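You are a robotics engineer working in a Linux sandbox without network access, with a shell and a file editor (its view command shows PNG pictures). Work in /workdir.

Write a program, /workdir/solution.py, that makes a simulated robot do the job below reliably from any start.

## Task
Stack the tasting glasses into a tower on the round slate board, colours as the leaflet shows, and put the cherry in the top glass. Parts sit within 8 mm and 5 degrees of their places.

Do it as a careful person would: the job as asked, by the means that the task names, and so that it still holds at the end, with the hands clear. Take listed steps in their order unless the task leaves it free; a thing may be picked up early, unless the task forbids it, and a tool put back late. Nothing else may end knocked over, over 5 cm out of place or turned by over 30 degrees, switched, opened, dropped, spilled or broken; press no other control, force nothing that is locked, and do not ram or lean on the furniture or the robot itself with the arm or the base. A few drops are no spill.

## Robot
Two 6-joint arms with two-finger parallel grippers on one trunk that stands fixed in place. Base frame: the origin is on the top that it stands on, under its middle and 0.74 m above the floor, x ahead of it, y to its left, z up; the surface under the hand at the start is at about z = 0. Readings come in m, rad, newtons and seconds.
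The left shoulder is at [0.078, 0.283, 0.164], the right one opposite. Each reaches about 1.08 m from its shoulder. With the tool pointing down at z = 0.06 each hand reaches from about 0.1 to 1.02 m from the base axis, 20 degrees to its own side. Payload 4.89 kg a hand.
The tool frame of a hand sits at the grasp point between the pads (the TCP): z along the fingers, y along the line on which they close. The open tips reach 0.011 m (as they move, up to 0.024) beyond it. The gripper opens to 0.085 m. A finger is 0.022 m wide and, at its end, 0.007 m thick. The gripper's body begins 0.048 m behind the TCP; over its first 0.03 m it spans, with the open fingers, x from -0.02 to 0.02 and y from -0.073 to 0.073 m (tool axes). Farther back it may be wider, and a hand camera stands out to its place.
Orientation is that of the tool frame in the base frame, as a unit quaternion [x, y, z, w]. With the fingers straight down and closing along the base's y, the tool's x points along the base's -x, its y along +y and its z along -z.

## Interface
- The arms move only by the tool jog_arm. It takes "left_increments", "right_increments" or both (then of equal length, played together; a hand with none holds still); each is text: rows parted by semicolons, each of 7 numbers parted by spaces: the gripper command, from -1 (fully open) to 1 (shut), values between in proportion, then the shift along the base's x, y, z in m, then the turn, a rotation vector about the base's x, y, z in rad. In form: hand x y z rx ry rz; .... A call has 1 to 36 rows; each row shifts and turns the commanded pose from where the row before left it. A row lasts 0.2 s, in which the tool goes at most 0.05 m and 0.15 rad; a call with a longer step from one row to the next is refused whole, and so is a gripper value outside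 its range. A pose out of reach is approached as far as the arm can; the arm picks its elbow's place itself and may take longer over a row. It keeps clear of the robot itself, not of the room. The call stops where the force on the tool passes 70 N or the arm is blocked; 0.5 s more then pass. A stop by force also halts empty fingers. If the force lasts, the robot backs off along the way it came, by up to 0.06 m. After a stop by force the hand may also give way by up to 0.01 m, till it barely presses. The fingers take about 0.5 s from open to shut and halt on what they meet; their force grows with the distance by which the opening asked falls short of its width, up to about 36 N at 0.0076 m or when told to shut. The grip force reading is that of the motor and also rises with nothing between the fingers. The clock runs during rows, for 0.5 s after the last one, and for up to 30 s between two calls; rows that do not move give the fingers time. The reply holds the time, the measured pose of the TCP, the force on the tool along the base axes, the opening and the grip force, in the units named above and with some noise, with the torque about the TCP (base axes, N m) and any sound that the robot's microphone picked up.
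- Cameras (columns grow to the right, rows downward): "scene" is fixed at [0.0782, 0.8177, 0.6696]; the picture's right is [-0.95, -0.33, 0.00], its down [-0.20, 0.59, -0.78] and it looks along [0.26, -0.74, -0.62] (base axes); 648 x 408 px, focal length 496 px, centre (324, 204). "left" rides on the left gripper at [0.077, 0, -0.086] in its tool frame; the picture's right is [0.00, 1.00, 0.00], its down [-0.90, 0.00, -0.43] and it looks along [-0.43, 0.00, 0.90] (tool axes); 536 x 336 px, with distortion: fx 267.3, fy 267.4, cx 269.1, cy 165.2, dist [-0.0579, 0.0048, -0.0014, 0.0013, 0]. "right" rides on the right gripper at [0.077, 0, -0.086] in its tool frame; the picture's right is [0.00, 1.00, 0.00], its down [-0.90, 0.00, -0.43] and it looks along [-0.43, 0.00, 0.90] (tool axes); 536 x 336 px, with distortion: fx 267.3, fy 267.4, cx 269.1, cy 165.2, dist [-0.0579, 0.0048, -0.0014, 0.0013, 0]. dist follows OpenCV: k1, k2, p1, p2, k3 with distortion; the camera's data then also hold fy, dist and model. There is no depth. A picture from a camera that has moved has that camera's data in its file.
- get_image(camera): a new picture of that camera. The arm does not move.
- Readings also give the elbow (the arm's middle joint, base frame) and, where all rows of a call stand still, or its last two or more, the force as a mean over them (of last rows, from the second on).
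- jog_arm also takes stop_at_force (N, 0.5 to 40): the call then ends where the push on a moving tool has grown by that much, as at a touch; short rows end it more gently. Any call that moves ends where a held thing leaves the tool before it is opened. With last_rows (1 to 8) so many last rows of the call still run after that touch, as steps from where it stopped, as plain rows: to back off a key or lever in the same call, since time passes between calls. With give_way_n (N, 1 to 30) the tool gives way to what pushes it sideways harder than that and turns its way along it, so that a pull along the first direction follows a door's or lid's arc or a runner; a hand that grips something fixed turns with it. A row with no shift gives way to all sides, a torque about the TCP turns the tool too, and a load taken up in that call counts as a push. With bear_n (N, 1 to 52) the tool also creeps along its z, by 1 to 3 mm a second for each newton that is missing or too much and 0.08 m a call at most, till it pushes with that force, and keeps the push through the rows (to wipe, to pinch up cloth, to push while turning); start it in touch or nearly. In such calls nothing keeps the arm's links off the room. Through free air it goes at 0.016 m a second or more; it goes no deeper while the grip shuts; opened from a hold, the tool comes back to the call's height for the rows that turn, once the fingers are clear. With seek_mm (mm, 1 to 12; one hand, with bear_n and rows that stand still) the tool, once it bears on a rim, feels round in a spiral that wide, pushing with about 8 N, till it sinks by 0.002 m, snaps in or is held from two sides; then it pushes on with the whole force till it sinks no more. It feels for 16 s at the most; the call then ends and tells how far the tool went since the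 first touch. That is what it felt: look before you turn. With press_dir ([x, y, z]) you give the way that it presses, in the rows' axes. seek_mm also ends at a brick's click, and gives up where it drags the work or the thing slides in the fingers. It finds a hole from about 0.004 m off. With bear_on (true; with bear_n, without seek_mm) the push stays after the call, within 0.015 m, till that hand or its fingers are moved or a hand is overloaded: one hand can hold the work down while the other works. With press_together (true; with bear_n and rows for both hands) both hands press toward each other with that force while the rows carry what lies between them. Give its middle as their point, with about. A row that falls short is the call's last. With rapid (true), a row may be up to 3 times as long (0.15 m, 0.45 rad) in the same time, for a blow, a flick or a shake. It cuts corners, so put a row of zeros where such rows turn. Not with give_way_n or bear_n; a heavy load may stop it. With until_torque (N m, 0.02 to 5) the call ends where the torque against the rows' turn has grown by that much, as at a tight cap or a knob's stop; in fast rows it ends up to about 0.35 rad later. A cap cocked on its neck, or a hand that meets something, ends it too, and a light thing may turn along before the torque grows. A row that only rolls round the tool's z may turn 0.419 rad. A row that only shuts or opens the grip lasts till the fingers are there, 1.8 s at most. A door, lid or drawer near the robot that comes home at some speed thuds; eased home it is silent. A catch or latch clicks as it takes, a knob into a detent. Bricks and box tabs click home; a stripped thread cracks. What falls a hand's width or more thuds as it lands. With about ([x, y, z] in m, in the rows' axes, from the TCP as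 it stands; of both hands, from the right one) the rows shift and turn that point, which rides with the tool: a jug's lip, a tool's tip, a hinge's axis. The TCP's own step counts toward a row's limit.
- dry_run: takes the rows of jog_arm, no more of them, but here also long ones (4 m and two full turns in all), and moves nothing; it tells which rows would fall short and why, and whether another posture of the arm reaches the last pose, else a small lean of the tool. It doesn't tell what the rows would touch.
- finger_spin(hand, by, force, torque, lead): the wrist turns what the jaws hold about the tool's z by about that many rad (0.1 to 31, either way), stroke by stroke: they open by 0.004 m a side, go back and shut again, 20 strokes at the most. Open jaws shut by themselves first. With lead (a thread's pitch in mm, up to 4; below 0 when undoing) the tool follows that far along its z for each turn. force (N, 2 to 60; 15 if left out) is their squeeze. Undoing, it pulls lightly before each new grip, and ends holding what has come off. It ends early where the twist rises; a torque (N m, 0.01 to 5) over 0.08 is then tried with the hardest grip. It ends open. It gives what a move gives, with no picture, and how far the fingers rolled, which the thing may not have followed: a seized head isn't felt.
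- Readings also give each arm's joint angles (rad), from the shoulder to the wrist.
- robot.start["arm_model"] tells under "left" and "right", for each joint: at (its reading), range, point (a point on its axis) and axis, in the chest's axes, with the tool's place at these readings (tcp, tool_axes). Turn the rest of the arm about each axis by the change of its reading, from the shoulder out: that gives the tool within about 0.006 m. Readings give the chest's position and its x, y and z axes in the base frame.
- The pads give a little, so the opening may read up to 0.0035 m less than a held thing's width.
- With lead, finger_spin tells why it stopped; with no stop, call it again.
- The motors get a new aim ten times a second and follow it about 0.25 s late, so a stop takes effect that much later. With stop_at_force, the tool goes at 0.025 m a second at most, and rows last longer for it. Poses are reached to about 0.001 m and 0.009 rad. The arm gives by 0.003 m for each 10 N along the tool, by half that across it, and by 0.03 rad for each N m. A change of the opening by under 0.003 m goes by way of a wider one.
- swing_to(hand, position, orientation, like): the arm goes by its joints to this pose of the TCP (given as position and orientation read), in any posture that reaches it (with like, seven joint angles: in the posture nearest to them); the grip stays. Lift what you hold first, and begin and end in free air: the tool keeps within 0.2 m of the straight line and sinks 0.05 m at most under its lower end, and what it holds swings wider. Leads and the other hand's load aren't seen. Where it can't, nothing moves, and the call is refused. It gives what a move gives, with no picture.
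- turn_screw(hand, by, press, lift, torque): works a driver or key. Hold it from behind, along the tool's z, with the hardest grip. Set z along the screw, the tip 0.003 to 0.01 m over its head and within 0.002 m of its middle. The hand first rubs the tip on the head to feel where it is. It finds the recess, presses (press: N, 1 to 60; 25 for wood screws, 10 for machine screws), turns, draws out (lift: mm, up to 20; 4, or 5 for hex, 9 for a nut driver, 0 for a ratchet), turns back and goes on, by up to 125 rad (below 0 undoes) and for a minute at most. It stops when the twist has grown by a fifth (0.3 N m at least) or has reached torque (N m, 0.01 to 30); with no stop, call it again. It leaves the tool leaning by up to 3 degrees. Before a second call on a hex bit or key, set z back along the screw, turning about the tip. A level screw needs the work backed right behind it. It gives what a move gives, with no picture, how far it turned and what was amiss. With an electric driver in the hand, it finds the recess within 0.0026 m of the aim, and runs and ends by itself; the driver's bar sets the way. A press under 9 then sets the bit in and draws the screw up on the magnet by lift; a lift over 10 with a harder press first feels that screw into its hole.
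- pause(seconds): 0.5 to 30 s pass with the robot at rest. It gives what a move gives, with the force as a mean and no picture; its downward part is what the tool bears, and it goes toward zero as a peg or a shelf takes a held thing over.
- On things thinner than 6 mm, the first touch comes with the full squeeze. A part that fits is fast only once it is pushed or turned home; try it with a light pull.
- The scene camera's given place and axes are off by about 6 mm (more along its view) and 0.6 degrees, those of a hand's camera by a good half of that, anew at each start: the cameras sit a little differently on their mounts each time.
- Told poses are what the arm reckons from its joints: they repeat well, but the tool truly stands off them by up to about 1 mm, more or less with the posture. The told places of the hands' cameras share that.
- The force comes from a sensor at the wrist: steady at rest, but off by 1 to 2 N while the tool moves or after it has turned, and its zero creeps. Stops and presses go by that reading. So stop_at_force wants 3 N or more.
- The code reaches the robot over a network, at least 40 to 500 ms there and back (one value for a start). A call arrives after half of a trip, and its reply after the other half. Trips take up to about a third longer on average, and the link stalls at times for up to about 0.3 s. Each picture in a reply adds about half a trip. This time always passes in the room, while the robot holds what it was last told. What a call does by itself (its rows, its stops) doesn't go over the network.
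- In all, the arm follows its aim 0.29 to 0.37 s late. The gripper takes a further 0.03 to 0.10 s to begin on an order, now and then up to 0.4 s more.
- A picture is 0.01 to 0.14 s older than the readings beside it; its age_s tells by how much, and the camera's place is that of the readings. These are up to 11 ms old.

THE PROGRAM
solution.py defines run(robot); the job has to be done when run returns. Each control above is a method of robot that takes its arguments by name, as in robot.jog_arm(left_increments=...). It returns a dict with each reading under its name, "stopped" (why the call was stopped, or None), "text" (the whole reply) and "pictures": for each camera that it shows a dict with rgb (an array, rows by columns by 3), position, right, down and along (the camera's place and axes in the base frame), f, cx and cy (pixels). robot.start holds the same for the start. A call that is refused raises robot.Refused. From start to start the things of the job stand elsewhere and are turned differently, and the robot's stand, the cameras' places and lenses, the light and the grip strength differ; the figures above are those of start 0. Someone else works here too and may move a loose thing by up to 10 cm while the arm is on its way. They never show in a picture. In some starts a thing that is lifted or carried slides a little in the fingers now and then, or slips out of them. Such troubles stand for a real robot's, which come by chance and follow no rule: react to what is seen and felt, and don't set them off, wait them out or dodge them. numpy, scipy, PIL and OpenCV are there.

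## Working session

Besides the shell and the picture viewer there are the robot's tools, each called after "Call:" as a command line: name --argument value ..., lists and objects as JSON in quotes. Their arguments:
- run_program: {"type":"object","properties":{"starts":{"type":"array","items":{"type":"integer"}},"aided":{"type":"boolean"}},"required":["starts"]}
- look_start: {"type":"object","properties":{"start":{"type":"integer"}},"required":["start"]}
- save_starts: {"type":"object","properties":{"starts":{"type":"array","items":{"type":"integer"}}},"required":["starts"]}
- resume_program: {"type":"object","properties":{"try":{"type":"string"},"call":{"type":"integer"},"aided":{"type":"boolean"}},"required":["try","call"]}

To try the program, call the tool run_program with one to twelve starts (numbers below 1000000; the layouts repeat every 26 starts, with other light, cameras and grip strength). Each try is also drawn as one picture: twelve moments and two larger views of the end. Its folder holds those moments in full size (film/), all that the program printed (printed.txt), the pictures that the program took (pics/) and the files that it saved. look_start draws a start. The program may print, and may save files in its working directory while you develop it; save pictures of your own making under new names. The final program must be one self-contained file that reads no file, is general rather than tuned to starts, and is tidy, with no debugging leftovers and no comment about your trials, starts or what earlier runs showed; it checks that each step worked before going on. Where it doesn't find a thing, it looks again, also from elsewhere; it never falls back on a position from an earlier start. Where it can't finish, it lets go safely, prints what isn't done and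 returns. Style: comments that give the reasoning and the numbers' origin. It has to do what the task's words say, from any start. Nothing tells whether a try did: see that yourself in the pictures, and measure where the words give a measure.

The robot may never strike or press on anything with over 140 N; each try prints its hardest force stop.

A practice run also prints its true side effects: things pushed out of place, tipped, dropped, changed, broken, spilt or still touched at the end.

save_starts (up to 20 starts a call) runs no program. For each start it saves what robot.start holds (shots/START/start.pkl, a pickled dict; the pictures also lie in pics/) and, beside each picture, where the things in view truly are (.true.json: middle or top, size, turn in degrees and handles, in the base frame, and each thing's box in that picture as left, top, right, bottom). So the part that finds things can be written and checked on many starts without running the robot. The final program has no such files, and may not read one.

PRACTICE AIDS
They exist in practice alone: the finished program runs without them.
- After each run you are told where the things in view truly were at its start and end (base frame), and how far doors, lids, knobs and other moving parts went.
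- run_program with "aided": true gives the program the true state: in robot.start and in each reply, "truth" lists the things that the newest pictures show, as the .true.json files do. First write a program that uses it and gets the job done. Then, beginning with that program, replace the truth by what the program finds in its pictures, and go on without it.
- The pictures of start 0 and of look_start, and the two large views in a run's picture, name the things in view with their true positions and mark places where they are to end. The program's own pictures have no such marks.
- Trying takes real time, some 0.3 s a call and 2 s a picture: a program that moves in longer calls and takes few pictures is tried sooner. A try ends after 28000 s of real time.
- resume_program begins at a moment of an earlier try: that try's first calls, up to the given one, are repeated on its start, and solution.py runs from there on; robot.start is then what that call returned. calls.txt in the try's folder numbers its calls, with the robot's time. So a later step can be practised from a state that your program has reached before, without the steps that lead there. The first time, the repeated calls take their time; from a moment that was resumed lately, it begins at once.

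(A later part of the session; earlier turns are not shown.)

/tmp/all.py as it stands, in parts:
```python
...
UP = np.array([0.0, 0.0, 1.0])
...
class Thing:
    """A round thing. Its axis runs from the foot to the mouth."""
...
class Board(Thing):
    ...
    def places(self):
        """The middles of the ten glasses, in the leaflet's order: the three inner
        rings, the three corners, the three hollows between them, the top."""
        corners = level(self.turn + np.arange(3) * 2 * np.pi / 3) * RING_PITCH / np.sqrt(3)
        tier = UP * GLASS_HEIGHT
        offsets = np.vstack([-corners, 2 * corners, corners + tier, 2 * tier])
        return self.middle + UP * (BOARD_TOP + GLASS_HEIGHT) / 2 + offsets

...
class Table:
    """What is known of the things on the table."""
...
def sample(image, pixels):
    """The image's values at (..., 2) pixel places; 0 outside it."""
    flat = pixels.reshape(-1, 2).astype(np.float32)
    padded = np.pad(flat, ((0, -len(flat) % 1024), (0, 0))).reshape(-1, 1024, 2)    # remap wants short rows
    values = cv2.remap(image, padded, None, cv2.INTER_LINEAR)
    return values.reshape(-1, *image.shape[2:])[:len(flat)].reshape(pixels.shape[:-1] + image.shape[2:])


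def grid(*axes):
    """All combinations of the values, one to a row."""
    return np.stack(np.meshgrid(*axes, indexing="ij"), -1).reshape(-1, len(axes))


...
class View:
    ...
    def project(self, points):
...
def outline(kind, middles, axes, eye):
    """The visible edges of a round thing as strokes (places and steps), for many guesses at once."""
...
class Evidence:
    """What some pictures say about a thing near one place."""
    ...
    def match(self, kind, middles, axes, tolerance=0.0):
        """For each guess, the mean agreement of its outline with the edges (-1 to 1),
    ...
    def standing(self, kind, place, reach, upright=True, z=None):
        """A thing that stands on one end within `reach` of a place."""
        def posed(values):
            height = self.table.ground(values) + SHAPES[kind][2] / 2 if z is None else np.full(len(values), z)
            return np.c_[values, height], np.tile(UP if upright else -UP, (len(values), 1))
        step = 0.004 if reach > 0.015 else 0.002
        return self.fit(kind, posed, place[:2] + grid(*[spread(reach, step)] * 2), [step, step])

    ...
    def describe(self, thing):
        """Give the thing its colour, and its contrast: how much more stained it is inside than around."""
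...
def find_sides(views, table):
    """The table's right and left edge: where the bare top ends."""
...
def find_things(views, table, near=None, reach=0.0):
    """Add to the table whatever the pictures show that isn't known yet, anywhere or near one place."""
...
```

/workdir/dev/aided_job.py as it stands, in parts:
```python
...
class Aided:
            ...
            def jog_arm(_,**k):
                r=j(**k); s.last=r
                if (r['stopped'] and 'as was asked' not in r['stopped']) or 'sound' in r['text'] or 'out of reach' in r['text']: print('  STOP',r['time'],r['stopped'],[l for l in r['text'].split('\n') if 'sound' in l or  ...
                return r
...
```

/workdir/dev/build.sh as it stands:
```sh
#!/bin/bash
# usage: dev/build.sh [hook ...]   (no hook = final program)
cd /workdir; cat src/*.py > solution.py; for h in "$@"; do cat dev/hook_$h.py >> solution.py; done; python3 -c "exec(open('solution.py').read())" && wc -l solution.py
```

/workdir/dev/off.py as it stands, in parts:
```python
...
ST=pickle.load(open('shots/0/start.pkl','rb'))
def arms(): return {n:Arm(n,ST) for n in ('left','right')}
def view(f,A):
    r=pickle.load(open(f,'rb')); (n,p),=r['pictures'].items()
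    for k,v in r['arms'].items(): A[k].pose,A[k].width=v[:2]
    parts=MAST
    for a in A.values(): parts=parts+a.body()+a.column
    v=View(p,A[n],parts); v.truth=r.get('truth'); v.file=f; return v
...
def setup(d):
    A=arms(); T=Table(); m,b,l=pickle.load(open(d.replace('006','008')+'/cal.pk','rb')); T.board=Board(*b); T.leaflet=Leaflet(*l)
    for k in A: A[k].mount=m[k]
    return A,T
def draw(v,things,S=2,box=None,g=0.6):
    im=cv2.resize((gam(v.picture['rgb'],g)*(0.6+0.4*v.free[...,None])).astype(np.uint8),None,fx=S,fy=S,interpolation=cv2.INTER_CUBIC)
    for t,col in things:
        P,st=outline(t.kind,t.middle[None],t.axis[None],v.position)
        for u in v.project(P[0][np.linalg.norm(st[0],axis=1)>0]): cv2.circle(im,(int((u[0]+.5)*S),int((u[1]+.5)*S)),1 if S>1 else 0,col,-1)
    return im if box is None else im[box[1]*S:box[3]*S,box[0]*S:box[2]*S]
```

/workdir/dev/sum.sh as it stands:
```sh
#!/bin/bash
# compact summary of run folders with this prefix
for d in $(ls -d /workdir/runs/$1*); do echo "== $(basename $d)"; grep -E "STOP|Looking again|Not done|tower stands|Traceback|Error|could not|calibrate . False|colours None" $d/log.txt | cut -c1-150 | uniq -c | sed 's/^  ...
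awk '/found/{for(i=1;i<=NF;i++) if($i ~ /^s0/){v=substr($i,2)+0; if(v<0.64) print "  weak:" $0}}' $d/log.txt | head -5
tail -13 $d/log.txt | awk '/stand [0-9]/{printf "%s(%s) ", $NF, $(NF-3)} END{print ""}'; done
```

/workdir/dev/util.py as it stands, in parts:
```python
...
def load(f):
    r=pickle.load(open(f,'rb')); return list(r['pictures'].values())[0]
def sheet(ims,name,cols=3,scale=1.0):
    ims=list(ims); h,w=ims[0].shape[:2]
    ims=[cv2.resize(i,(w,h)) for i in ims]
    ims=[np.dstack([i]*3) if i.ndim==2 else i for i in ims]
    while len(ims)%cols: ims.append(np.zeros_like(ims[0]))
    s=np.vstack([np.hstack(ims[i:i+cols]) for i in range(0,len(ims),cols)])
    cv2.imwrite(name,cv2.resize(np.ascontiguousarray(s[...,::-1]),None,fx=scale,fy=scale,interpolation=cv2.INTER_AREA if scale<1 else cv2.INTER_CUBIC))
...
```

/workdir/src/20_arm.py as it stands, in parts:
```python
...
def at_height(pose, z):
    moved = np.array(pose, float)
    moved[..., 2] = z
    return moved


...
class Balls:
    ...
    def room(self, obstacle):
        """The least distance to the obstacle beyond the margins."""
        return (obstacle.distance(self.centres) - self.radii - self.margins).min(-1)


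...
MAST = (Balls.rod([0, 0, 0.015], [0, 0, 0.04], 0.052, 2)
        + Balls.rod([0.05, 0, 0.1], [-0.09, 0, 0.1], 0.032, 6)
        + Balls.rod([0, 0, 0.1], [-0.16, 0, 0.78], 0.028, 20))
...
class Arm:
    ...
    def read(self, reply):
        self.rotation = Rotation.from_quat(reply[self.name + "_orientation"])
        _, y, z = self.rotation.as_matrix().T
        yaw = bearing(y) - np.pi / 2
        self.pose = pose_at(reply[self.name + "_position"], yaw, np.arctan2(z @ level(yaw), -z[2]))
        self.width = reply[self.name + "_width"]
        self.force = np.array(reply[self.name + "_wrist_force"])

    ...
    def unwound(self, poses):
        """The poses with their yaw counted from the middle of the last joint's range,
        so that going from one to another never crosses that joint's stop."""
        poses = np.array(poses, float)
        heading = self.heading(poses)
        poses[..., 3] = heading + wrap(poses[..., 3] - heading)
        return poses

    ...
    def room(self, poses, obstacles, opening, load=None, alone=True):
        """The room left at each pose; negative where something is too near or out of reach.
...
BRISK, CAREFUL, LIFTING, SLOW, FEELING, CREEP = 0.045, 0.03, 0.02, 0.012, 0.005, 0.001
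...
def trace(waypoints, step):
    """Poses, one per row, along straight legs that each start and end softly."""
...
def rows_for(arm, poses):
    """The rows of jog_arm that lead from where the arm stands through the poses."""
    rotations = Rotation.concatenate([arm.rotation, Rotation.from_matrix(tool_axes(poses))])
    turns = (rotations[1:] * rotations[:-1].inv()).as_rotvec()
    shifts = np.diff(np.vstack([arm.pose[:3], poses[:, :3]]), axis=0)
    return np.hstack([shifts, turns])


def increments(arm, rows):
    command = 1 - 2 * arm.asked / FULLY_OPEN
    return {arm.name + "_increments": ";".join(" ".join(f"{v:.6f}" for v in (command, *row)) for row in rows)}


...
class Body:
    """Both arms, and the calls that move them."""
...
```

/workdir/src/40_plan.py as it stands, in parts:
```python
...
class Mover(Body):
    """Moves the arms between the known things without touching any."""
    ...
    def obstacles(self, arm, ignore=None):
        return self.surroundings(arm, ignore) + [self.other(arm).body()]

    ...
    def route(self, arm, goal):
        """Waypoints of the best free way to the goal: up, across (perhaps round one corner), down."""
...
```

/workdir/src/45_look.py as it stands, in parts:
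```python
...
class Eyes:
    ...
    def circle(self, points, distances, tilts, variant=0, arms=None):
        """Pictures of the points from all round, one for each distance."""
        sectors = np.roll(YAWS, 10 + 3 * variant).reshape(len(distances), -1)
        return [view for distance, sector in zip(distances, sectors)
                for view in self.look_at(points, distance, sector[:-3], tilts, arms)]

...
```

Call:
run_program --starts '[2,15,3,4,6,8,9,11]'

```text
start 2: the program ran to its end; ended at 800 s after 355 calls; force stops 0; side effects: tower clear is still touched; picture: runs/016_start2/film.png
truly, at the start (base frame, m): round slate board middle [0.275, 0.027, 0.005], turned -82.0 degrees; blue tasting glass middle [0.148, 0.238, 0.03], turned -71.0 degrees; blue tasting glass middle [0.351, 0.297, 0.03], turned -17.0 degrees; clear tasting glass middle [0.326, -0.191, 0.03], turned -88.0 degrees; clear tasting glass middle [0.268, 0.237, 0.03], turned 7.0 degrees; clear tasting glass middle [0.226, -0.314, 0.03], turned 38.0 degrees; green tasting glass middle [0.437, -0.162, 0.03], turned 41.0 degrees; green tasting glass middle [0.461, 0.379, 0.03], turned 69.0 degrees; green tasting glass middle [0.436, -0.25, 0.03], turned -21.0 degrees; red tasting glass middle [0.225, 0.395, 0.03], turned -171.0 degrees; cocktail cherry middle [0.179, -0.156, 0.01], turned -121.0 degrees; leaflet middle [0.594, -0.077, 0.133], turned -90.0 degrees; cherry dish middle [0.35, -0.38, 0.006], turned -90.0 degrees
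truly, at the end (base frame, m): round slate board middle [0.275, 0.027, 0.005], turned -82.0 degrees; blue tasting glass middle [0.239, 0.021, 0.039], turned -86.0 degrees; blue tasting glass middle [0.297, -0.003, 0.039], turned -144.0 degrees; blue tasting glass middle [0.288, 0.061, 0.039], turned -19.0 degrees; clear tasting glass middle [0.326, -0.191, 0.03], turned -88.0 degrees; clear tasting glass middle [0.268, 0.237, 0.03], turned 7.0 degrees; clear tasting glass middle [0.12, -0.081, 0.125], turned 19.0 degrees; green tasting glass middle [0.437, -0.162, 0.03], turned 41.0 degrees; green tasting glass middle [0.461, 0.379, 0.03], turned 69.0 degrees; green tasting glass middle [0.436, -0.25, 0.03], turned -21.0 degrees; cocktail cherry middle [0.179, -0.156, 0.01], turned -121.0 degrees; leaflet middle [0.594, -0.077, 0.133], turned -90.0 degrees; cherry dish middle [0.35, -0.38, 0.006], turned -90.0 degrees

start 15: the program ran to its end; ended at 604 s after 350 calls; force stops 0; side effects: none; picture: runs/016_start15/film.png
truly, at the start (base frame, m): round slate board middle [0.174, 0.168, 0.005], turned 2.0 degrees; blue tasting glass middle [0.466, 0.503, 0.03], turned 145.0 degrees; blue tasting glass middle [0.458, -0.143, 0.03], turned 106.0 degrees; blue tasting glass middle [0.352, 0.155, 0.03], turned -44.0 degrees; clear tasting glass middle [0.254, 0.409, 0.03], turned 178.0 degrees; clear tasting glass middle [0.211, -0.295, 0.03], turned 173.0 degrees; green tasting glass middle [0.284, -0.048, 0.03], turned 51.0 degrees; green tasting glass middle [0.498, 0.367, 0.03], turned -138.0 degrees; green tasting glass middle [0.367, -0.118, 0.03], turned -168.0 degrees; red tasting glass middle [0.406, 0.044, 0.03], turned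 45.0 degrees; cocktail cherry middle [0.409, -0.053, 0.01], turned 4.0 degrees; leaflet middle [0.611, 0.086, 0.133], turned -91.0 degrees; cherry dish middle [0.35, -0.28, 0.006], turned -90.0 degrees
truly, at the end (base frame, m): round slate board middle [0.174, 0.168, 0.005], turned 2.0 degrees; blue tasting glass middle [0.176, 0.132, 0.039], turned 91.0 degrees; blue tasting glass middle [0.204, 0.188, 0.039], turned -44.0 degrees; clear tasting glass middle [0.114, 0.13, 0.039], turned 31.0 degrees; clear tasting glass middle [0.238, 0.135, 0.039], turned -67.0 degrees; green tasting glass middle [0.144, 0.15, 0.099], turned 49.0 degrees; green tasting glass middle [0.205, 0.153, 0.099], turned -168.0 degrees; red tasting glass middle [0.175, 0.168, 0.159], turned 46.0 degrees

start 3: the program ran to its end; ended at 579 s after 351 calls; force stops 0; side effects: none; picture: runs/016_start3/film.png
truly, at the start (base frame, m): round slate board middle [0.337, -0.005, 0.005], turned -89.0 degrees; blue tasting glass middle [0.262, 0.334, 0.03], turned 0.0 degrees; blue tasting glass middle [0.365, -0.249, 0.03], turned 111.0 degrees; blue tasting glass middle [0.451, 0.364, 0.03], turned 155.0 degrees; clear tasting glass middle [0.505, -0.304, 0.03], turned 135.0 degrees; clear tasting glass middle [0.319, 0.222, 0.03], turned 43.0 degrees; clear tasting glass middle [0.258, -0.355, 0.03], turned 112.0 degrees; green tasting glass middle [0.079, -0.115, 0.03], turned -24.0 degrees; green tasting glass middle [0.346, 0.437, 0.03], turned 67.0 degrees; green tasting glass middle [0.132, -0.291, 0.03], turned -168.0 degrees; red tasting glass middle [0.14, -0.019, 0.03], turned 155.0 degrees; leaflet middle [0.606, 0.008, 0.133], turned -89.0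 degrees; cherry dish middle [0.35, -0.38, 0.006], turned -90.0 degrees
truly, at the end (base frame, m): round slate board middle [0.337, -0.005, 0.005], turned -89.0 degrees; blue tasting glass middle [0.355, 0.027, 0.039], turned 155.0 degrees; clear tasting glass middle [0.409, -0.004, 0.039], turned 135.0 degrees; green tasting glass middle [0.317, 0.027, 0.099], turned -24.0 degrees; green tasting glass middle [0.372, -0.004, 0.099], turned 67.0 degrees; green tasting glass middle [0.32, -0.037, 0.099], turned -168.0 degrees; red tasting glass middle [0.339, -0.005, 0.159], turned 154.0 degrees; cherry dish middle [0.35, -0.38, 0.006], turned -90.0 degrees

start 4: the program ran to its end; ended at 606 s after 329 calls; force stops 0; side effects: none; picture: runs/016_start4/film.png
truly, at the start (base frame, m): round slate board middle [0.31, 0.11, 0.005], turned -90.0 degrees; blue tasting glass middle [0.301, 0.333, 0.03], turned -40.0 degrees; blue tasting glass middle [0.281, -0.093, 0.03], turned 157.0 degrees; blue tasting glass middle [0.402, 0.295, 0.03], turned 90.0 degrees; clear tasting glass middle [0.426, -0.395, 0.03], turned 131.0 degrees; clear tasting glass middle [0.338, 0.572, 0.03], turned -97.0 degrees; clear tasting glass middle [0.389, -0.158, 0.03], turned -134.0 degrees; green tasting glass middle [0.115, -0.235, 0.03], turned 39.0 degrees; green tasting glass middle [0.263, 0.449, 0.03], turned 20.0 degrees; green tasting glass middle [0.479, -0.218, 0.03], turned -165.0 degrees; red tasting glass middle [0.129, 0.088, 0.03], turned -59.0 degrees; cocktail cherry middle [0.257, -0.223, 0.01], turned -25.0 degrees; leaflet middle [0.585, 0.089, 0.133], turned -87.0 degrees; cherry dish middle [0.35, -0.28, 0.006], turned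 -90.0 degrees
truly, at the end (base frame, m): round slate board middle [0.31, 0.11, 0.005], turned -90.0 degrees; blue tasting glass middle [0.274, 0.11, 0.039], turned -40.0 degrees; blue tasting glass middle [0.328, 0.079, 0.039], turned 156.0 degrees; blue tasting glass middle [0.327, 0.142, 0.039], turned 91.0 degrees; clear tasting glass middle [0.274, 0.048, 0.039], turned 131.0 degrees; clear tasting glass middle [0.274, 0.173, 0.039], turned -97.0 degrees; clear tasting glass middle [0.383, 0.11, 0.039], turned -134.0 degrees; green tasting glass middle [0.293, 0.081, 0.099], turned 54.0 degrees; green tasting glass middle [0.293, 0.141, 0.099], turned -55.0 degrees; green tasting glass middle [0.346, 0.11, 0.099], turned -166.0 degrees; red tasting glass middle [0.309, 0.111, 0.159], turned -58.0 degrees; cocktail cherry middle [0.316, 0.111, 0.148], turned -19.0 degrees

start 6: the program ran to its end; ended at 554 s after 348 calls; force stops 0; side effects: none; picture: runs/016_start6/film.png
truly, at the start (base frame, m): round slate board middle [0.317, 0.035, 0.005], turned -92.0 degrees; blue tasting glass middle [0.476, 0.242, 0.03], turned -107.0 degrees; blue tasting glass middle [0.284, -0.247, 0.03], turned 168.0 degrees; blue tasting glass middle [0.302, 0.447, 0.03], turned -73.0 degrees; clear tasting glass middle [0.184, -0.296, 0.03], turned -166.0 degrees; clear tasting glass middle [0.318, 0.214, 0.03], turned -178.0 degrees; clear tasting glass middle [0.281, -0.512, 0.03], turned 0.0 degrees; green tasting glass middle [0.204, -0.159, 0.03], turned 36.0 degrees; green tasting glass middle [0.376, -0.249, 0.03], turned 120.0 degrees; red tasting glass middle [0.249, 0.305, 0.03], turned -101.0 degrees; cocktail cherry middle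 [0.433, -0.446, 0.01], turned -10.0 degrees; leaflet middle [0.598, -0.06, 0.133], turned -93.0 degrees; cherry dish middle [0.35, -0.38, 0.006], turned -90.0 degrees
truly, at the end (base frame, m): round slate board middle [0.317, 0.035, 0.005], turned -92.0 degrees; blue tasting glass middle [0.337, 0.066, 0.039], turned -107.0 degrees; blue tasting glass middle [0.334, 0.003, 0.039], turned 168.0 degrees; blue tasting glass middle [0.282, 0.037, 0.039], turned -74.0 degrees; clear tasting glass middle [0.279, -0.024, 0.039], turned -151.0 degrees; clear tasting glass middle [0.284, 0.098, 0.039], turned -178.0 degrees; clear tasting glass middle [0.39, 0.033, 0.039], turned 0.0 degrees; green tasting glass middle [0.298, 0.006, 0.099], turned 36.0 degrees; green tasting glass middle [0.301, 0.067, 0.099], turned 75.0 degrees; green tasting glass middle [0.352, 0.035, 0.099], turned 121.0 degrees; red tasting glass middle [0.317, 0.036, 0.159], turned -101.0 degrees; cherry dish middle [0.35, -0.38, 0.006], turned -90.0 degrees

start 8: the program ran to its end; ended at 663 s after 332 calls; force stops 0; side effects: none; picture: runs/016_start8/film.png
truly, at the start (base frame, m): round slate board middle [0.264, 0.086, 0.005], turned -81.0 degrees; blue tasting glass middle [0.337, 0.273, 0.03], turned -113.0 degrees; blue tasting glass middle [0.281, -0.188, 0.03], turned -100.0 degrees; clear tasting glass middle [0.296, 0.487, 0.03], turned -148.0 degrees; clear tasting glass middle [0.184, -0.312, 0.03], turned 176.0 degrees; green tasting glass middle [0.184, -0.11, 0.03], turned -87.0 degrees; green tasting glass middle [0.275, 0.365, 0.03], turned 177.0 degrees; green tasting glass middle [0.539, -0.104, 0.03], turned 158.0 degrees; red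 tasting glass middle [0.508, 0.455, 0.03], turned 140.0 degrees; leaflet middle [0.595, 0.162, 0.133], turned -86.0 degrees; cherry dish middle [0.35, -0.28, 0.006], turned -90.0 degrees
truly, at the end (base frame, m): round slate board middle [0.264, 0.086, 0.005], turned -81.0 degrees; blue tasting glass middle [0.287, 0.057, 0.039], turned -100.0 degrees; blue tasting glass middle [0.23, 0.079, 0.039], turned 119.0 degrees; clear tasting glass middle [0.221, 0.141, 0.039], turned -163.0 degrees; clear tasting glass middle [0.238, 0.019, 0.039], turned -140.0 degrees; green tasting glass middle [0.25, 0.056, 0.099], turned -87.0 degrees; green tasting glass middle [0.243, 0.113, 0.099], turned 177.0 degrees; green tasting glass middle [0.299, 0.091, 0.099], turned -127.0 degrees; red tasting glass middle [0.264, 0.085, 0.159], turned 140.0 degrees

start 9: the program ran to its end; ended at 625 s after 384 calls; force stops 0; side effects: none; picture: runs/016_start9/film.png
truly, at the start (base frame, m): round slate board middle [0.318, -0.064, 0.005], turned -79.0 degrees; blue tasting glass middle [0.283, 0.161, 0.03], turned 68.0 degrees; blue tasting glass middle [0.514, -0.387, 0.03], turned 111.0 degrees; blue tasting glass middle [0.194, 0.124, 0.03], turned 176.0 degrees; clear tasting glass middle [0.423, -0.256, 0.03], turned 13.0 degrees; clear tasting glass middle [0.196, 0.265, 0.03], turned -102.0 degrees; clear tasting glass middle [0.265, -0.573, 0.03], turned -1.0 degrees; green tasting glass middle [0.121, -0.304, 0.03], turned 48.0 degrees; green tasting glass middle [0.495, 0.194, 0.03], turned 132.0 degrees; green tasting glass middle [0.263, -0.253, 0.03], turned -177.0 degrees; red tasting glass middle [0.506, 0.36, 0.03], turned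 33.0 degrees; cocktail cherry middle [0.324, -0.339, 0.01], turned -154.0 degrees; leaflet middle [0.596, -0.085, 0.133], turned -87.0 degrees; cherry dish middle [0.35, -0.43, 0.006], turned -90.0 degrees
truly, at the end (base frame, m): round slate board middle [0.318, -0.064, 0.005], turned -79.0 degrees; blue tasting glass middle [0.329, -0.03, 0.039], turned 69.0 degrees; blue tasting glass middle [0.342, -0.091, 0.039], turned 110.0 degrees; blue tasting glass middle [0.282, -0.071, 0.039], turned 176.0 degrees; clear tasting glass middle [0.388, -0.049, 0.039], turned 13.0 degrees; clear tasting glass middle [0.271, -0.01, 0.039], turned -147.0 degrees; clear tasting glass middle [0.294, -0.131, 0.039], turned 0.0 degrees; green tasting glass middle [0.294, -0.038, 0.099], turned 47.0 degrees; green tasting glass middle [0.354, -0.056, 0.099], turned 91.0 degrees; green tasting glass middle [0.306, -0.099, 0.099], turned -177.0 degrees; red tasting glass middle [0.318, -0.064, 0.159], turned 33.0 degrees; cocktail cherry middle [0.321, -0.064, 0.148], turned -159.0 degrees; cherry dish middle [0.35, -0.43, 0.006], turned -90.0 degrees

start 11: the program ran to its end; ended at 607 s after 348 calls; force stops 0; side effects: none; picture: runs/016_start11/film.png
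truly, at the start (base frame, m): round slate board middle [0.232, 0.163, 0.005], turned 178.0 degrees; blue tasting glass middle [0.308, 0.429, 0.03], turned 92.0 degrees; blue tasting glass middle [0.391, -0.138, 0.03], turned 65.0 degrees; blue tasting glass middle [0.26, 0.55, 0.03], turned 38.0 degrees; clear tasting glass middle [0.306, -0.077, 0.03], turned -76.0 degrees; clear tasting glass middle [0.435, 0.324, 0.03], turned 79.0 degrees; clear tasting glass middle [0.145, -0.153, 0.03], turned 113.0 degrees; green tasting glass middle [0.194, -0.288, 0.03], turned 92.0 degrees; green tasting glass middle [0.418, 0.164, 0.03], turned 156.0 degrees; green tasting glass middle [0.451, -0.256, 0.03], turned -59.0 degrees; red tasting glass middle [0.389, 0.47, 0.03], turned -65.0 degrees; leaflet middle [0.594, 0.041, 0.133], turned -90.0 degrees; cherry dish middle [0.35, -0.28, 0.006], turned -90.0 degrees
truly, at the end (base frame, m): round slate board middle [0.232, 0.163, 0.005], turned 178.0 degrees; blue tasting glass middle [0.233, 0.199, 0.039], turned 95.0 degrees; blue tasting glass middle [0.262, 0.144, 0.039], turned 65.0 degrees; blue tasting glass middle [0.2, 0.147, 0.039], turned 37.0 degrees; clear tasting glass middle [0.23, 0.093, 0.039], turned -77.0 degrees; clear tasting glass middle [0.295, 0.197, 0.039], turned 80.0 degrees; clear tasting glass middle [0.171, 0.202, 0.039], turned 114.0 degrees; green tasting glass middle [0.199, 0.184, 0.099], turned 167.0 degrees; green tasting glass middle [0.264, 0.18, 0.099], turned 156.0 degrees; green tasting glass middle [0.231, 0.129, 0.099], turned -58.0 degrees; red tasting glass middle [0.232, 0.164, 0.159], turned -65.0 degrees
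```

```bash
cd /workdir; dev/sum.sh 016; grep -h touchtext runs/016_start2/log.txt
```

```text
== 016_start11
1 Looking again: the blue glass is not where it was
1 The tower stands, with the cherry in the top glass.
  weak:  found 79 glass/clear [ 0.1445 -0.153   0.03  ] ax[0. 0. 1.] s0.63 n5.0
0.6(s0.88) 1.3(s0.80) 2.0(s0.80) 0.7(s0.80) 0.0(s0.72) 0.6(s0.75) 0.6(s0.76) 0.8(s0.77) 0.9(s0.76) 2.0(s0.76) 
== 016_start15
1 Looking again: the green glass is not where it was
1 The tower stands, with the cherry in the top glass.
1.8(s0.89) 1.6(s0.80) 1.8(s0.83) 0.6(s0.84) 1.5(s0.87) 0.8(s0.82) 1.3(s0.84) 3.4(s0.77) 3.0(s0.81) 3.4(s0.76) 
== 016_start2
1   STOP 110 jog_arm 172.3 stopped in row 7 (left hand): the held thing left the tool; the commanded pose i []
1 Looking again: the glass is not in the left hand
29 Looking again: the glass finds no footing where it should
1 Not done: too much went wrong. 3 of 10 glasses are in place, and the cherry is not seen in the top glass.
1 The hands could not be drawn right back: the glass finds no footing where it should
  weak:  found 76 glass/clear [ 0.2251 -0.314   0.03  ] ax[0. 0. 1.] s0.58 n5.4
  weak:  found 119 dish/clear [0.08   0.3455 0.0065] ax[0. 0. 1.] s0.61 n0.5

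== 016_start3
1 Looking again: no free way for the glass
1 The tower stands, with the cherry in the top glass.
  weak:  found 74 glass/clear [ 0.259 -0.355  0.03 ] ax[0. 0. 1.] s0.62 n5.2
2.2(s0.91) 1.8(s0.83) 2.0(s0.84) 1.0(s0.84) 0.9(s0.81) 1.3(s0.81) 0.7(s0.82) 1.8(s0.77) 2.7(s0.81) 1.0(s0.82) 
== 016_start4
1 The tower stands, with the cherry in the top glass.
1.8(s0.89) 1.8(s0.82) 1.3(s0.84) 1.3(s0.81) 0.4(s0.83) 0.9(s0.84) 0.6(s0.83) 3.0(s0.83) 1.5(s0.82) 2.1(s0.86) 
== 016_start6
1 Looking again: the blue glass is not where it was
1   STOP 164 dry_run 243.8  ['left hand would fall short: row 17, 18 (row 17: the arm would meet the other arm; short by 0.026 m and 0.0 rad; no clear p
1 The tower stands, with the cherry in the top glass.
1.1(s0.87) 0.6(s0.75) 0.3(s0.83) 0.8(s0.82) 1.6(s0.83) 1.2(s0.77) 0.9(s0.76) 2.1(s0.76) 1.9(s0.79) 2.7(s0.80) 
== 016_start8
1 The tower stands, with the cherry in the top glass.
  weak:  found 78 glass/clear [0.2963 0.4882 0.03  ] ax[0. 0. 1.] s0.57 n5.0
1.7(s0.90) 2.8(s0.86) 1.3(s0.84) 1.3(s0.84) 0.5(s0.81) 1.5(s0.84) 1.8(s0.84) 2.8(s0.84) 2.7(s0.81) 1.5(s0.85) 
== 016_start9
1 Looking again: the right arm was stopped: stopped in row 17 (right hand): the force on the tool changed by as much as was asked; the commanded pose no
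1 Looking again: the green glass is not where it was
1 Looking again: no free way for the glass
1 The tower stands, with the cherry in the top glass.
0.9(s0.87) 1.3(s0.82) 1.7(s0.81) 2.2(s0.83) 0.6(s0.82) 0.6(s0.76) 0.8(s0.80) 1.9(s0.77) 3.3(s0.82) 1.5(s0.84) 
touchtext stopped in row 36 (left hand): the force on the tool changed by as much as was asked; the commanded pose now lies on the row's line, as far along as the tool got
```

```bash
cd /workdir && grep -B9 -A3 -m1 "no footing" runs/016_start2/log.txt | cut -c1-200; echo; grep -B5 -A3 -m1 "no free way" runs/016_start3/log.txt | cut -c1-200; echo;  grep -B3 -A28 -m1 "Looking" runs/016_start9/log.txt | cut -c1-170; grep -h "fit.*cherry.*0.148" runs/01[16]*/log.txt | awk '{printf "%s(%s) ",$NF,$(NF-2)}'
```

```text
  fit 155 board/None [0.2736 0.0269 0.0045] ax[0. 0. 1.] s0.77 n0.7 0.7
  fingers 0.064 0.0644 [ 0.297  -0.0021  0.0568 -3.9301 -0.0045] [ 0.3 -0.4  0.4]
  stand 161 1 glass/blue [ 0.2964 -0.0023  0.039 ] ax[0. 0. 1.] s0.77 n0.7 off 1.3
reach 168 271.4 glass/clear [ 0.2251 -0.314   0.03  ] ax[0. 0. 1.] s0.58 n5.4 ('left', array([1.57, 0.  ]), array([ 0.248, -0.04 ,  0.056,  1.309,  0.   ]))
  refit 169 1.0
  refit 171 0.3
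  fingers 0.04 0.0517 [ 0.226  -0.3135  0.0462 -4.7096  0.0014] [ 0.5 -1.  -1.3]
  load 177 glass/clear [-0.001   0.      0.0159] ax[ 0.01 -0.   -1.  ] s0.00 n0.0 0.68 0.0517
  fit 177 board/None [0.2741 0.0269 0.0045] ax[0. 0. 1.] s0.81 n0.7 0.3
Looking again: the glass finds no footing where it should
Looking again: the glass finds no footing where it should
Looking again: the glass finds no footing where it should
Looking again: the glass finds no footing where it should

  stand 244 7 glass/green [0.3179 0.0269 0.099 ] ax[0. 0. 1.] s0.75 n0.7 off 1.3
reach 251 411.1 glass/green [ 0.1308 -0.2893  0.03  ] ax[0. 0. 1.] s0.83 n4.6 ('left', array([-2.09,  0.  ]), array([ 0.32 , -0.036,  0.116, -2.094,  0.   ]))
  refit 252 3.3
  refit 254 1.7
  fingers 0.04 0.0512 [ 0.1343 -0.2899  0.0475 -2.0961  0.0037] [ 0.5 -0.5  0.9]
Looking again: no free way for the glass
  fingers 0.064 0.0644 [ 0.241  -0.1781  0.0473 -2.0971  0.0017] [0.3 0.5 0. ]
survey 3 (1, array([ 0.1346, -0.2897,  0.1297]), 0.2) call 275 t 458.8
  found 275 glass/green [ 0.2416 -0.1806  0.03  ] ax[0. 0. 1.] s0.89 n2.6

  stand 139 1 glass/blue [ 0.3423 -0.0903  0.039 ] ax[0. 0. 1.] s0.76 n0.8 off 1.3
reach 144 228.5 glass/clear [ 0.2652 -0.5726  0.03  ] ax[0. 0. 1.] s0.70 n4.4 ('right', array([-1.83,  0.  ]), array([ 0.294, -0.131,  0.056, -1.833,  0.   ]))
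  refit 145 0.2
Looking again: the right arm was stopped: stopped in row 17 (right hand): the force on the tool changed by as much as was asked; the commanded pose now lies on the row's 
survey 3 (1, array([ 0.2652, -0.5726,  0.03  ]), 0.2) call 156 t 243.8
  found 156 dish/clear [ 0.3496 -0.43    0.0065] ax[0. 0. 1.] s0.82 n2.7
  found 156 glass/clear [ 0.3255 -0.5755  0.03  ] ax[0. 0. 1.] s0.72 n3.0
reach 161 247.3 glass/clear [ 0.3255 -0.5755  0.03  ] ax[0. 0. 1.] s0.72 n3.0 ('right', array([1.31, 0.  ]), array([ 0.294, -0.131,  0.056,  1.309,  0.   ]))
  refit 162 0.2
  refit 164 0.4
  fingers 0.04 0.0511 [ 0.3261 -0.5759  0.047   1.3126 -0.0012] [ 0.2 -0.6  0.2]
  load 170 glass/clear [-0.0008  0.      0.0175] ax[ 0.01 -0.   -1.  ] s0.00 n0.0 0.6 0.0508
  fingers 0.064 0.0644 [ 0.2945 -0.1314  0.0558  1.3126  0.0037] [0.  0.4 0. ]
  stand 176 5 glass/clear [ 0.2944 -0.1312  0.039 ] ax[0. 0. 1.] s0.72 n0.7 off 0.0
reach 181 283.2 glass/clear [ 0.4231 -0.2556  0.03  ] ax[0. 0. 1.] s0.74 n5.0 ('right', array([0.26, 0.  ]), array([ 0.388, -0.049,  0.056,  0.262,  0.   ]))
  refit 182 0.4
  refit 184 0.2
  fingers 0.04 0.0514 [ 0.4229 -0.2551  0.0472  0.2648 -0.0022] [ 0.3 -0.2  0.8]
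  load 190 glass/clear [-0.0004  0.      0.0175] ax[ 0. -0. -1.] s0.00 n0.0 0.63 0.0511
  fit 190 board/None [ 0.317  -0.0636  0.0045] ax[0. 0. 1.] s0.70 n0.4 0.6
  fingers 0.064 0.0648 [ 0.3882 -0.0494  0.0562  0.2628 -0.0034] [-0.3  0.2  0. ]
  stand 196 3 glass/clear [ 0.3875 -0.0492  0.039 ] ax[0. 0. 1.] s0.73 n0.8 off 0.4
reach 203 320.7 glass/clear [0.1956 0.2657 0.03  ] ax[0. 0. 1.] s0.80 n5.8 ('right', array([0., 0.]), array([ 0.27 , -0.01 ,  0.056, -0.785,  0.   ]))
  refit 204 0.4
  refit 206 0.4
  fingers 0.04 0.0504 [ 0.1952  0.2659  0.048  -0.008  -0.004 ] [0.2 1.  1. ]
  load 212 glass/clear [-0.001   0.      0.0192] ax[ 0. -0. -1.] s0.00 n0.0 0.64 0.0504
  fit 212 board/None [ 0.3175 -0.0631  0.0045] ax[0. 0. 1.] s0.80 n0.7 0.3
  fingers 0.064 0.0644 [ 0.2699 -0.0088  0.0574 -0.7904 -0.0023] [ 0.   0.3 -0.1]
  stand 218 4 glass/clear [ 0.2709 -0.0088  0.039 ] ax[0. 0. 1.] s0.75 n0.7 off 0.9
reach 223 354.6 glass/green [ 0.1208 -0.3035  0.03  ] ax[0. 0. 1.] s0.85 n3.7 ('right', array([-1.83,  0.75]), array([ 0.292, -0.045,  0.119, -1.833,  0.75 ]))
  refit 224 0.6
5.1(s0.75) 8.8(s0.79) 4.3(s0.72) 6.0(s0.50) 5.3(s0.46) 7.3(s0.45) 7.6(s0.79) 3.2(s0.66) 4.3(s0.70) 4.8(s0.75) 6.0(s0.82) 1.2(s0.72) 9.4(s0.78) 2.3(s0.79) 
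```

```bash
cd /workdir && sed -n 176,184p runs/016_start2/calls.txt; cat > dev/hook_probe.py <<'E'


def run(robot):
    np.set_printoptions(suppress=True, precision=4)
    robot.start["pictures"]["scene"]={"position":np.array([0,2.,2])}
    b=Body(robot); a=b.arms[0]; a.asked=0.04
    print(a.pose, a.force)
    rows=rows_for(a,trace([a.pose,at_height(a.pose,.049)],CREEP)[1:]); print(len(rows))
    for part in (rows[:36],np.vstack([rows[36:],np.zeros(6)])):
        r=robot.jog_arm(**increments(a,part),stop_at_force=3); a.read(r); print(a.pose,a.force,r['stopped'],[l for l in r['text'].split('\n') if not l.startswith(('left_','right_','chest'))])
E
dev/build.sh probe
```

```text
176 285.2 s jog_arm
177 285.3 s get_image
178 288.0 s jog_arm
179 295.9 s jog_arm
180 298.1 s jog_arm
181 300.6 s jog_arm
182 300.8 s dry_run
183 302.9 s jog_arm
184 305.5 s jog_arm
1775 solution.py
```

Call:
resume_program --try "016_start2" --call 178

```text
start 2: the program ran to its end; ended at 298 s after 2 calls; force stops 0; side effects: tower clear is still touched; picture: runs/017_start2/film.png
truly, at the start (base frame, m): round slate board middle [0.275, 0.027, 0.005], turned -82.0 degrees; blue tasting glass middle [0.148, 0.238, 0.03], turned -71.0 degrees; blue tasting glass middle [0.351, 0.297, 0.03], turned -17.0 degrees; clear tasting glass middle [0.326, -0.191, 0.03], turned -88.0 degrees; clear tasting glass middle [0.268, 0.237, 0.03], turned 7.0 degrees; clear tasting glass middle [0.226, -0.314, 0.03], turned 38.0 degrees; green tasting glass middle [0.437, -0.162, 0.03], turned 41.0 degrees; green tasting glass middle [0.461, 0.379, 0.03], turned 69.0 degrees; green tasting glass middle [0.436, -0.25, 0.03], turned -21.0 degrees; red tasting glass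 middle [0.225, 0.395, 0.03], turned -171.0 degrees; cocktail cherry middle [0.179, -0.156, 0.01], turned -121.0 degrees; leaflet middle [0.594, -0.077, 0.133], turned -90.0 degrees; cherry dish middle [0.35, -0.38, 0.006], turned -90.0 degrees
truly, at the end (base frame, m): round slate board middle [0.275, 0.027, 0.005], turned -82.0 degrees; blue tasting glass middle [0.239, 0.021, 0.039], turned -86.0 degrees; blue tasting glass middle [0.297, -0.003, 0.039], turned -144.0 degrees; blue tasting glass middle [0.288, 0.061, 0.039], turned -19.0 degrees; clear tasting glass middle [0.326, -0.191, 0.03], turned -88.0 degrees; clear tasting glass middle [0.268, 0.237, 0.03], turned 7.0 degrees; clear tasting glass middle [0.247, -0.041, 0.04], turned 19.0 degrees; green tasting glass middle [0.437, -0.162, 0.03], turned 41.0 degrees; green tasting glass middle [0.461, 0.379, 0.03], turned 69.0 degrees; green tasting glass middle [0.436, -0.25, 0.03], turned -21.0 degrees; red tasting glass middle [0.225, 0.395, 0.03], turned -171.0 degrees; cocktail cherry middle [0.179, -0.156, 0.01], turned -121.0 degrees; leaflet middle [0.594, -0.077, 0.133], turned -90.0 degrees; cherry dish middle [0.35, -0.38, 0.006], turned -90.0 degrees
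[ 0.2475 -0.0408  0.089   1.3042 -0.0052] [ 2.2 -0.6 -0.4]
42
[ 0.2477 -0.0411  0.0538  1.3042 -0.0052] [-0.7 -0.7 -0.7] None ['time: 296.0', "left joints allow a turn about the tool's z of: [5.236, -0.698]"]
[ 0.2473 -0.0407  0.0481  1.3042 -0.0052] [-0.3 -0.8 -0.8] None ['time: 298.1', "left joints allow a turn about the tool's z of: [5.236, -0.698]"]
```

```bash
cd /workdir && cat > dev/t1.py <<'E'
exec(open('dev/off.py').read())
import re
for d in sorted(glob.glob('runs/01[016]_*')):
    A,T=setup(d)
    for l in open(d+'/log.txt'):
        m=re.match(r'  fit (\d+) cherry/None \[(.*?0\.148 ?)\]',l)
        if m:
            v=view(f'{d}/p{int(m[1]):03d}.pkl',A); p=np.array(m[2].split(),float); t=Thing('cherry',p)
            e=Evidence([v],p,Table()); sc=e.match('cherry',p[None],UP[None])[0][0]
            c=v.project(p); ring=v.project(outline('cherry',p[None],UP[None],v.position)[0][0,:36])-c
            out=[]
            for im in (v.light,v.tint[...,0],v.tint[...,1]):
                dd=sample(im,c+.75*ring)-sample(im,c+1.25*ring); out.append(np.percentile(dd,[25,50,75]).round(2))
            print(d[5:],round(sc,2),*out)
class R: start=ST
d='runs/016_start3'; A,T=setup(d); M=Mover(R,T); M.accepts=lambda *a:True
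r=pickle.load(open(d+'/p254.pkl','rb'))
for a in M.arms: a.pose,a.width=r['arms'][a.name][:2]
a=M.arms[0]; a.load=Thing('glass',[0,0,.017],[0,0,-1]); a.width=.051; a.pose=at_height(a.pose,.13); T.things=[Thing('glass',p) for p in T.board.places()[:8]]+[Thing('glass',[.14,-.019,.03])]
goal=np.array([ 0.32 , -0.036,  0.156, -2.094,  0.   ]); print(M.arms[1].pose,a.unwound([a.pose,goal]),M.route(a,goal))
ps=trace(a.unwound([a.pose,at_height(a.pose,.156),goal]),.03)
for o in M.obstacles(a): 
    x=a.room(ps,[o],.051,a.load,alone=False)
    if x.min()<.008: print(type(o).__name__,(x*1000).round(1))
print((a.room(ps,[MAST],.051,a.load)*1000).round(1))
E
python3 dev/t1.py
```

```text
010_start1 0.82 [-0.55 -0.36 -0.31] [0.66 0.8  1.39] [-0.46 -0.22 -0.14]
011_start0 0.75 [-0.34 -0.26 -0.16] [0.51 0.66 0.75] [-0.75 -0.54 -0.31]
011_start21 0.79 [-0.38 -0.25 -0.22] [0.43 0.73 0.96] [-0.69 -0.59 -0.48]
011_start5 0.72 [-0.41 -0.25  0.05] [0.23 0.56 1.13] [-0.79 -0.55 -0.14]
011_start7 0.5 [-0.24 -0.11  0.03] [0.09 0.21 0.79] [-0.42 -0.12 -0.07]
011_start7 0.46 [-0.24 -0.03  0.03] [0.1  0.21 0.71] [-0.37 -0.15 -0.06]
011_start7 0.45 [-0.36 -0.33 -0.13] [0.28 0.41 0.66] [-0.37 -0.29 -0.16]
011_start7 0.79 [-0.79 -0.66 -0.5 ] [0.5  0.71 1.05] [-0.29 -0.18 -0.02]
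016_start11 0.66 [-0.31 -0.21 -0.11] [0.37 0.51 0.6 ] [-0.57 -0.38 -0.24]
016_start15 0.7 [-0.27 -0.21 -0.1 ] [0.42 0.53 0.61] [-0.6  -0.45 -0.28]
016_start3 0.75 [-0.43 -0.38 -0.3 ] [0.14 0.29 0.47] [-0.48 -0.19 -0.09]
016_start4 0.82 [-0.38 -0.2  -0.09] [0.63 0.77 1.08] [-0.46 -0.36 -0.31]
016_start6 0.72 [-0.21 -0.11  0.06] [0.06 0.39 0.52] [-0.49 -0.32  0.04]
016_start8 0.78 [-0.19 -0.13 -0.08] [0.41 0.57 0.81] [-0.6  -0.52 -0.5 ]
016_start9 0.78 [-0.19 -0.1   0.03] [0.27 0.47 0.64] [-0.46 -0.39 -0.22]
[ 0.0952 -0.8593  0.3796 -1.799  -0.0003] [[ 0.1344 -0.29    0.13   -2.0961 -0.0003]
 [ 0.32   -0.036   0.156  -2.094   0.    ]] None
Thing [230.7 234.2 243.  246.7 238.  217.  197.7 180.6 153.  124.8  97.   69.9  44.2  21.7   7.1   4.7]
Thing [237.9 241.3 249.9 253.5 244.7 223.4 203.7 186.1 159.4 131.1 103.   75.5  49.   25.1   7.8   4.5]
Thing [191.7 195.7 206.  210.2 202.5 184.6 158.8 130.1 101.7  73.6  46.3  21.3   4.3   3.    3.    4.5]
Limb [ 5.9  5.5  4.9  4.7  6.2 10.9 16.6 23.1 30.  37.  44.4 52.1 59.9 67.9 76.  79.2]
[66.3 67.7 71.2 72.5 73.1 73.1 73.2 73.2 73.3 73.3 73.4 72.7 71.3 70.  68.9 68.3]
```

```bash
cd /workdir && cat > dev/t_stats.py <<'E'
exec(open('dev/off.py').read())
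import re
_id=identify
for d in sorted(glob.glob('runs/011_*')+glob.glob('runs/016_*')):
    A,T=setup(d); L=open(d+'/log.txt').read(); n=int(re.search(r'survey \d+ \(0,\) call (\d+)',L)[1])
    vs=[view(f,A) for f in sorted(glob.glob(d+'/p???.pkl')) if int(f[-7:-4])<=n]; T.sides=find_sides(vs,T); rej=[]
    def identify(views,place,table):
        t=_id(views,place,table)
        if t is None:
            e=Evidence(views,place,table); u=e.describe(e.standing('glass',place,.024)); rej.append(f'{place[:2].round(2)}{u.score:.2f}/{u.contrast:.2f}/{u.seen:.1f}')
        return t
    f=find_things(vs,T)
    print(d[5:],np.round(T.sides,2),len(f),' '.join(f'{t.score:.2f}/{t.fill:.2f}/{t.contrast:.2f}' for t in f if t.colour=='clear'),'REJ',*rej)
E
python3 dev/t_stats.py
```

```text
011_start0 [-0.53  0.76] 12 0.80/0.98/0.98 0.78/1.00/0.99 0.75/0.99/0.99 0.71/0.92/0.91 REJ
011_start15 [-0.53  0.76] 12 0.82/1.00/1.00 0.78/0.99/0.99 0.79/0.99/0.99 0.82/0.97/0.97 REJ
011_start2 [-0.63  0.66] 12 0.69/0.99/0.99 0.62/0.99/0.96 0.72/0.98/0.98 0.79/0.97/0.92 REJ [-0.07 -0.01]0.33/-0.37/0.3 [ 0.71 -0.31]0.01/0.21/1.3
011_start21 [-0.53  0.76] 12 0.80/0.99/0.99 0.72/1.00/1.00 0.69/0.98/0.98 0.72/0.98/0.98 REJ
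011_start5 [-0.58  0.71] 12 0.68/1.00/1.00 0.68/1.00/0.94 0.66/0.99/0.99 0.60/0.98/0.98 REJ [0.69 0.34]0.10/0.45/2.1 [0.69 0.27]0.16/0.40/1.3 [0.69 0.39]0.10/0.38/1.6 [ 0.69 -0.43]0.10/0.45/1.5 [ 0.7  -0.38]0.10/0.53/1.7 [ 0.7  -0.33]0.13/0.66/1.4 [0.69 0.31]0.13/0.44/1.7 [ 0.69 -0.29]0.23/0.62/0.5 [0.7  0.65]0.12/0.44/0.9 [ 0.7  -0.48]0.11/0.35/0.9 [0.69 0.21]0.17/0.32/1.0 [0.69 0.24]0.21/0.45/1.2 [0.69 0.44]0.17/0.41/0.6 [0.69 0.6 ]0.13/0.47/0.7 [0.69 0.69]0.13/0.44/0.6 [0.69 0.16]0.25/0.46/0.3 [ 0.69 -0.51]0.15/0.60/0.2 [0.68 0.13]0.28/0.21/0.2
011_start7 [-0.63  0.66] 12 0.79/1.00/1.00 0.84/1.00/1.00 0.76/1.00/0.99 0.77/0.98/0.97 REJ [-0.07  0.  ]0.28/-0.05/0.4
016_start11 [-0.53  0.76] 12 0.71/0.99/0.99 0.79/1.00/1.00 0.68/0.96/0.94 0.63/0.98/0.98 REJ
016_start15 [-0.53  0.76] 12 0.82/1.00/1.00 0.79/0.99/0.99 0.79/0.99/0.99 0.82/0.97/0.97 REJ [0.06 0.03]0.29/0.20/1.4
016_start2 [-0.63  0.66] 12 0.66/0.99/0.99 0.58/1.00/0.98 0.67/0.98/0.98 0.76/0.96/0.92 REJ [-0.07  0.  ]0.28/-0.09/0.3 [ 0.71 -0.31]0.04/0.17/1.2 [-0.07 -0.59]0.06/0.06/2.2
016_start3 [-0.63  0.66] 12 0.73/0.98/0.98 0.68/0.99/0.99 0.62/0.89/0.85 0.70/0.83/0.83 REJ [-0.07  0.01]0.30/-0.15/0.4
016_start4 [-0.53  0.76] 12 0.82/1.00/1.00 0.79/1.00/1.00 0.82/1.00/1.00 0.79/1.00/0.97 REJ
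016_start6 [-0.63  0.66] 12 0.77/1.00/1.00 0.72/1.00/1.00 0.66/1.00/0.98 0.74/0.95/0.95 REJ [-0.07  0.01]0.32/0.08/0.3
016_start8 [-0.53  0.76] 12 0.80/0.98/0.94 0.76/1.00/0.99 0.73/0.95/0.92 0.57/0.99/0.99 REJ
016_start9 [-0.68  0.61] 12 0.75/0.99/0.99 0.80/1.00/1.00 0.70/1.00/1.00 0.74/1.00/1.00 REJ
```

```bash
cd /workdir && cat > dev/t1.py <<'E'
exec(open('dev/off.py').read())
import json
from util import proj
for s in range(26):
    for t in [t for f in glob.glob(f'shots/{s}/pics/*.true.json') for t in json.load(open(f))['things']]:
        if 'dish' in t['name']: print(s,t['centre'][:2],t['yaw'],end='; '); break
ims=[]
for d in ('runs/011_start5','runs/016_start4'):
    A,T=setup(d); vs=[view(f,A) for f in sorted(glob.glob(d+'/p???.pkl'))[:14]]
    vs.sort(key=lambda v:-sample(v.free,v.project(grid([.8],np.r_[np.arange(-1.2,-.6,.05),np.arange(.75,1.3,.05)],[0,-.3,-.7]))).sum())
    for v in vs[:2]:
        im=draw(v,[],1,g=.5)
        for x,c in ((.7,(255,0,0)),(.75,(255,255,0)),(.8,(0,255,0)),(.9,(0,255,255))):
            for u in v.project(grid([x],np.arange(-2.5,2.5,.08),[-.74])): cv2.circle(im,tuple(int(k) for k in u),1,c,-1)
        ims.append(im)
sheet(ims,'my/a.jpg',2)
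E
python3 dev/t1.py
```

```text
0 [0.35, -0.28] -90.0; 1 [0.35, -0.28] -90.0; 2 [0.35, -0.38] -90.0; 3 [0.35, -0.38] -90.0; 4 [0.35, -0.28] -90.0; 5 [0.3, -0.33] -90.0; 6 [0.35, -0.38] -90.0; 7 [0.35, -0.38] -90.0; 8 [0.35, -0.28] -90.0; 9 [0.35, -0.43] -90.0; 10 [0.35, -0.33] -90.0; 11 [0.35, -0.28] -90.0; 12 [0.35, -0.28] -90.0; 13 [0.35, -0.43] -90.0; 14 [0.35, -0.38] -90.0; 15 [0.35, -0.28] -90.0; 16 [0.35, -0.28] -90.0; 17 [0.35, -0.28] -90.0; 18 [0.35, -0.38] -90.0; 19 [0.35, -0.43] -90.0; 20 [0.35, -0.33] -90.0; 21 [0.35, -0.28] -90.0; 22 [0.35, -0.28] -90.0; 23 [0.35, -0.38] -90.0; 24 [0.35, -0.28] -90.0; 25 [0.35, -0.38] -90.0; 
```

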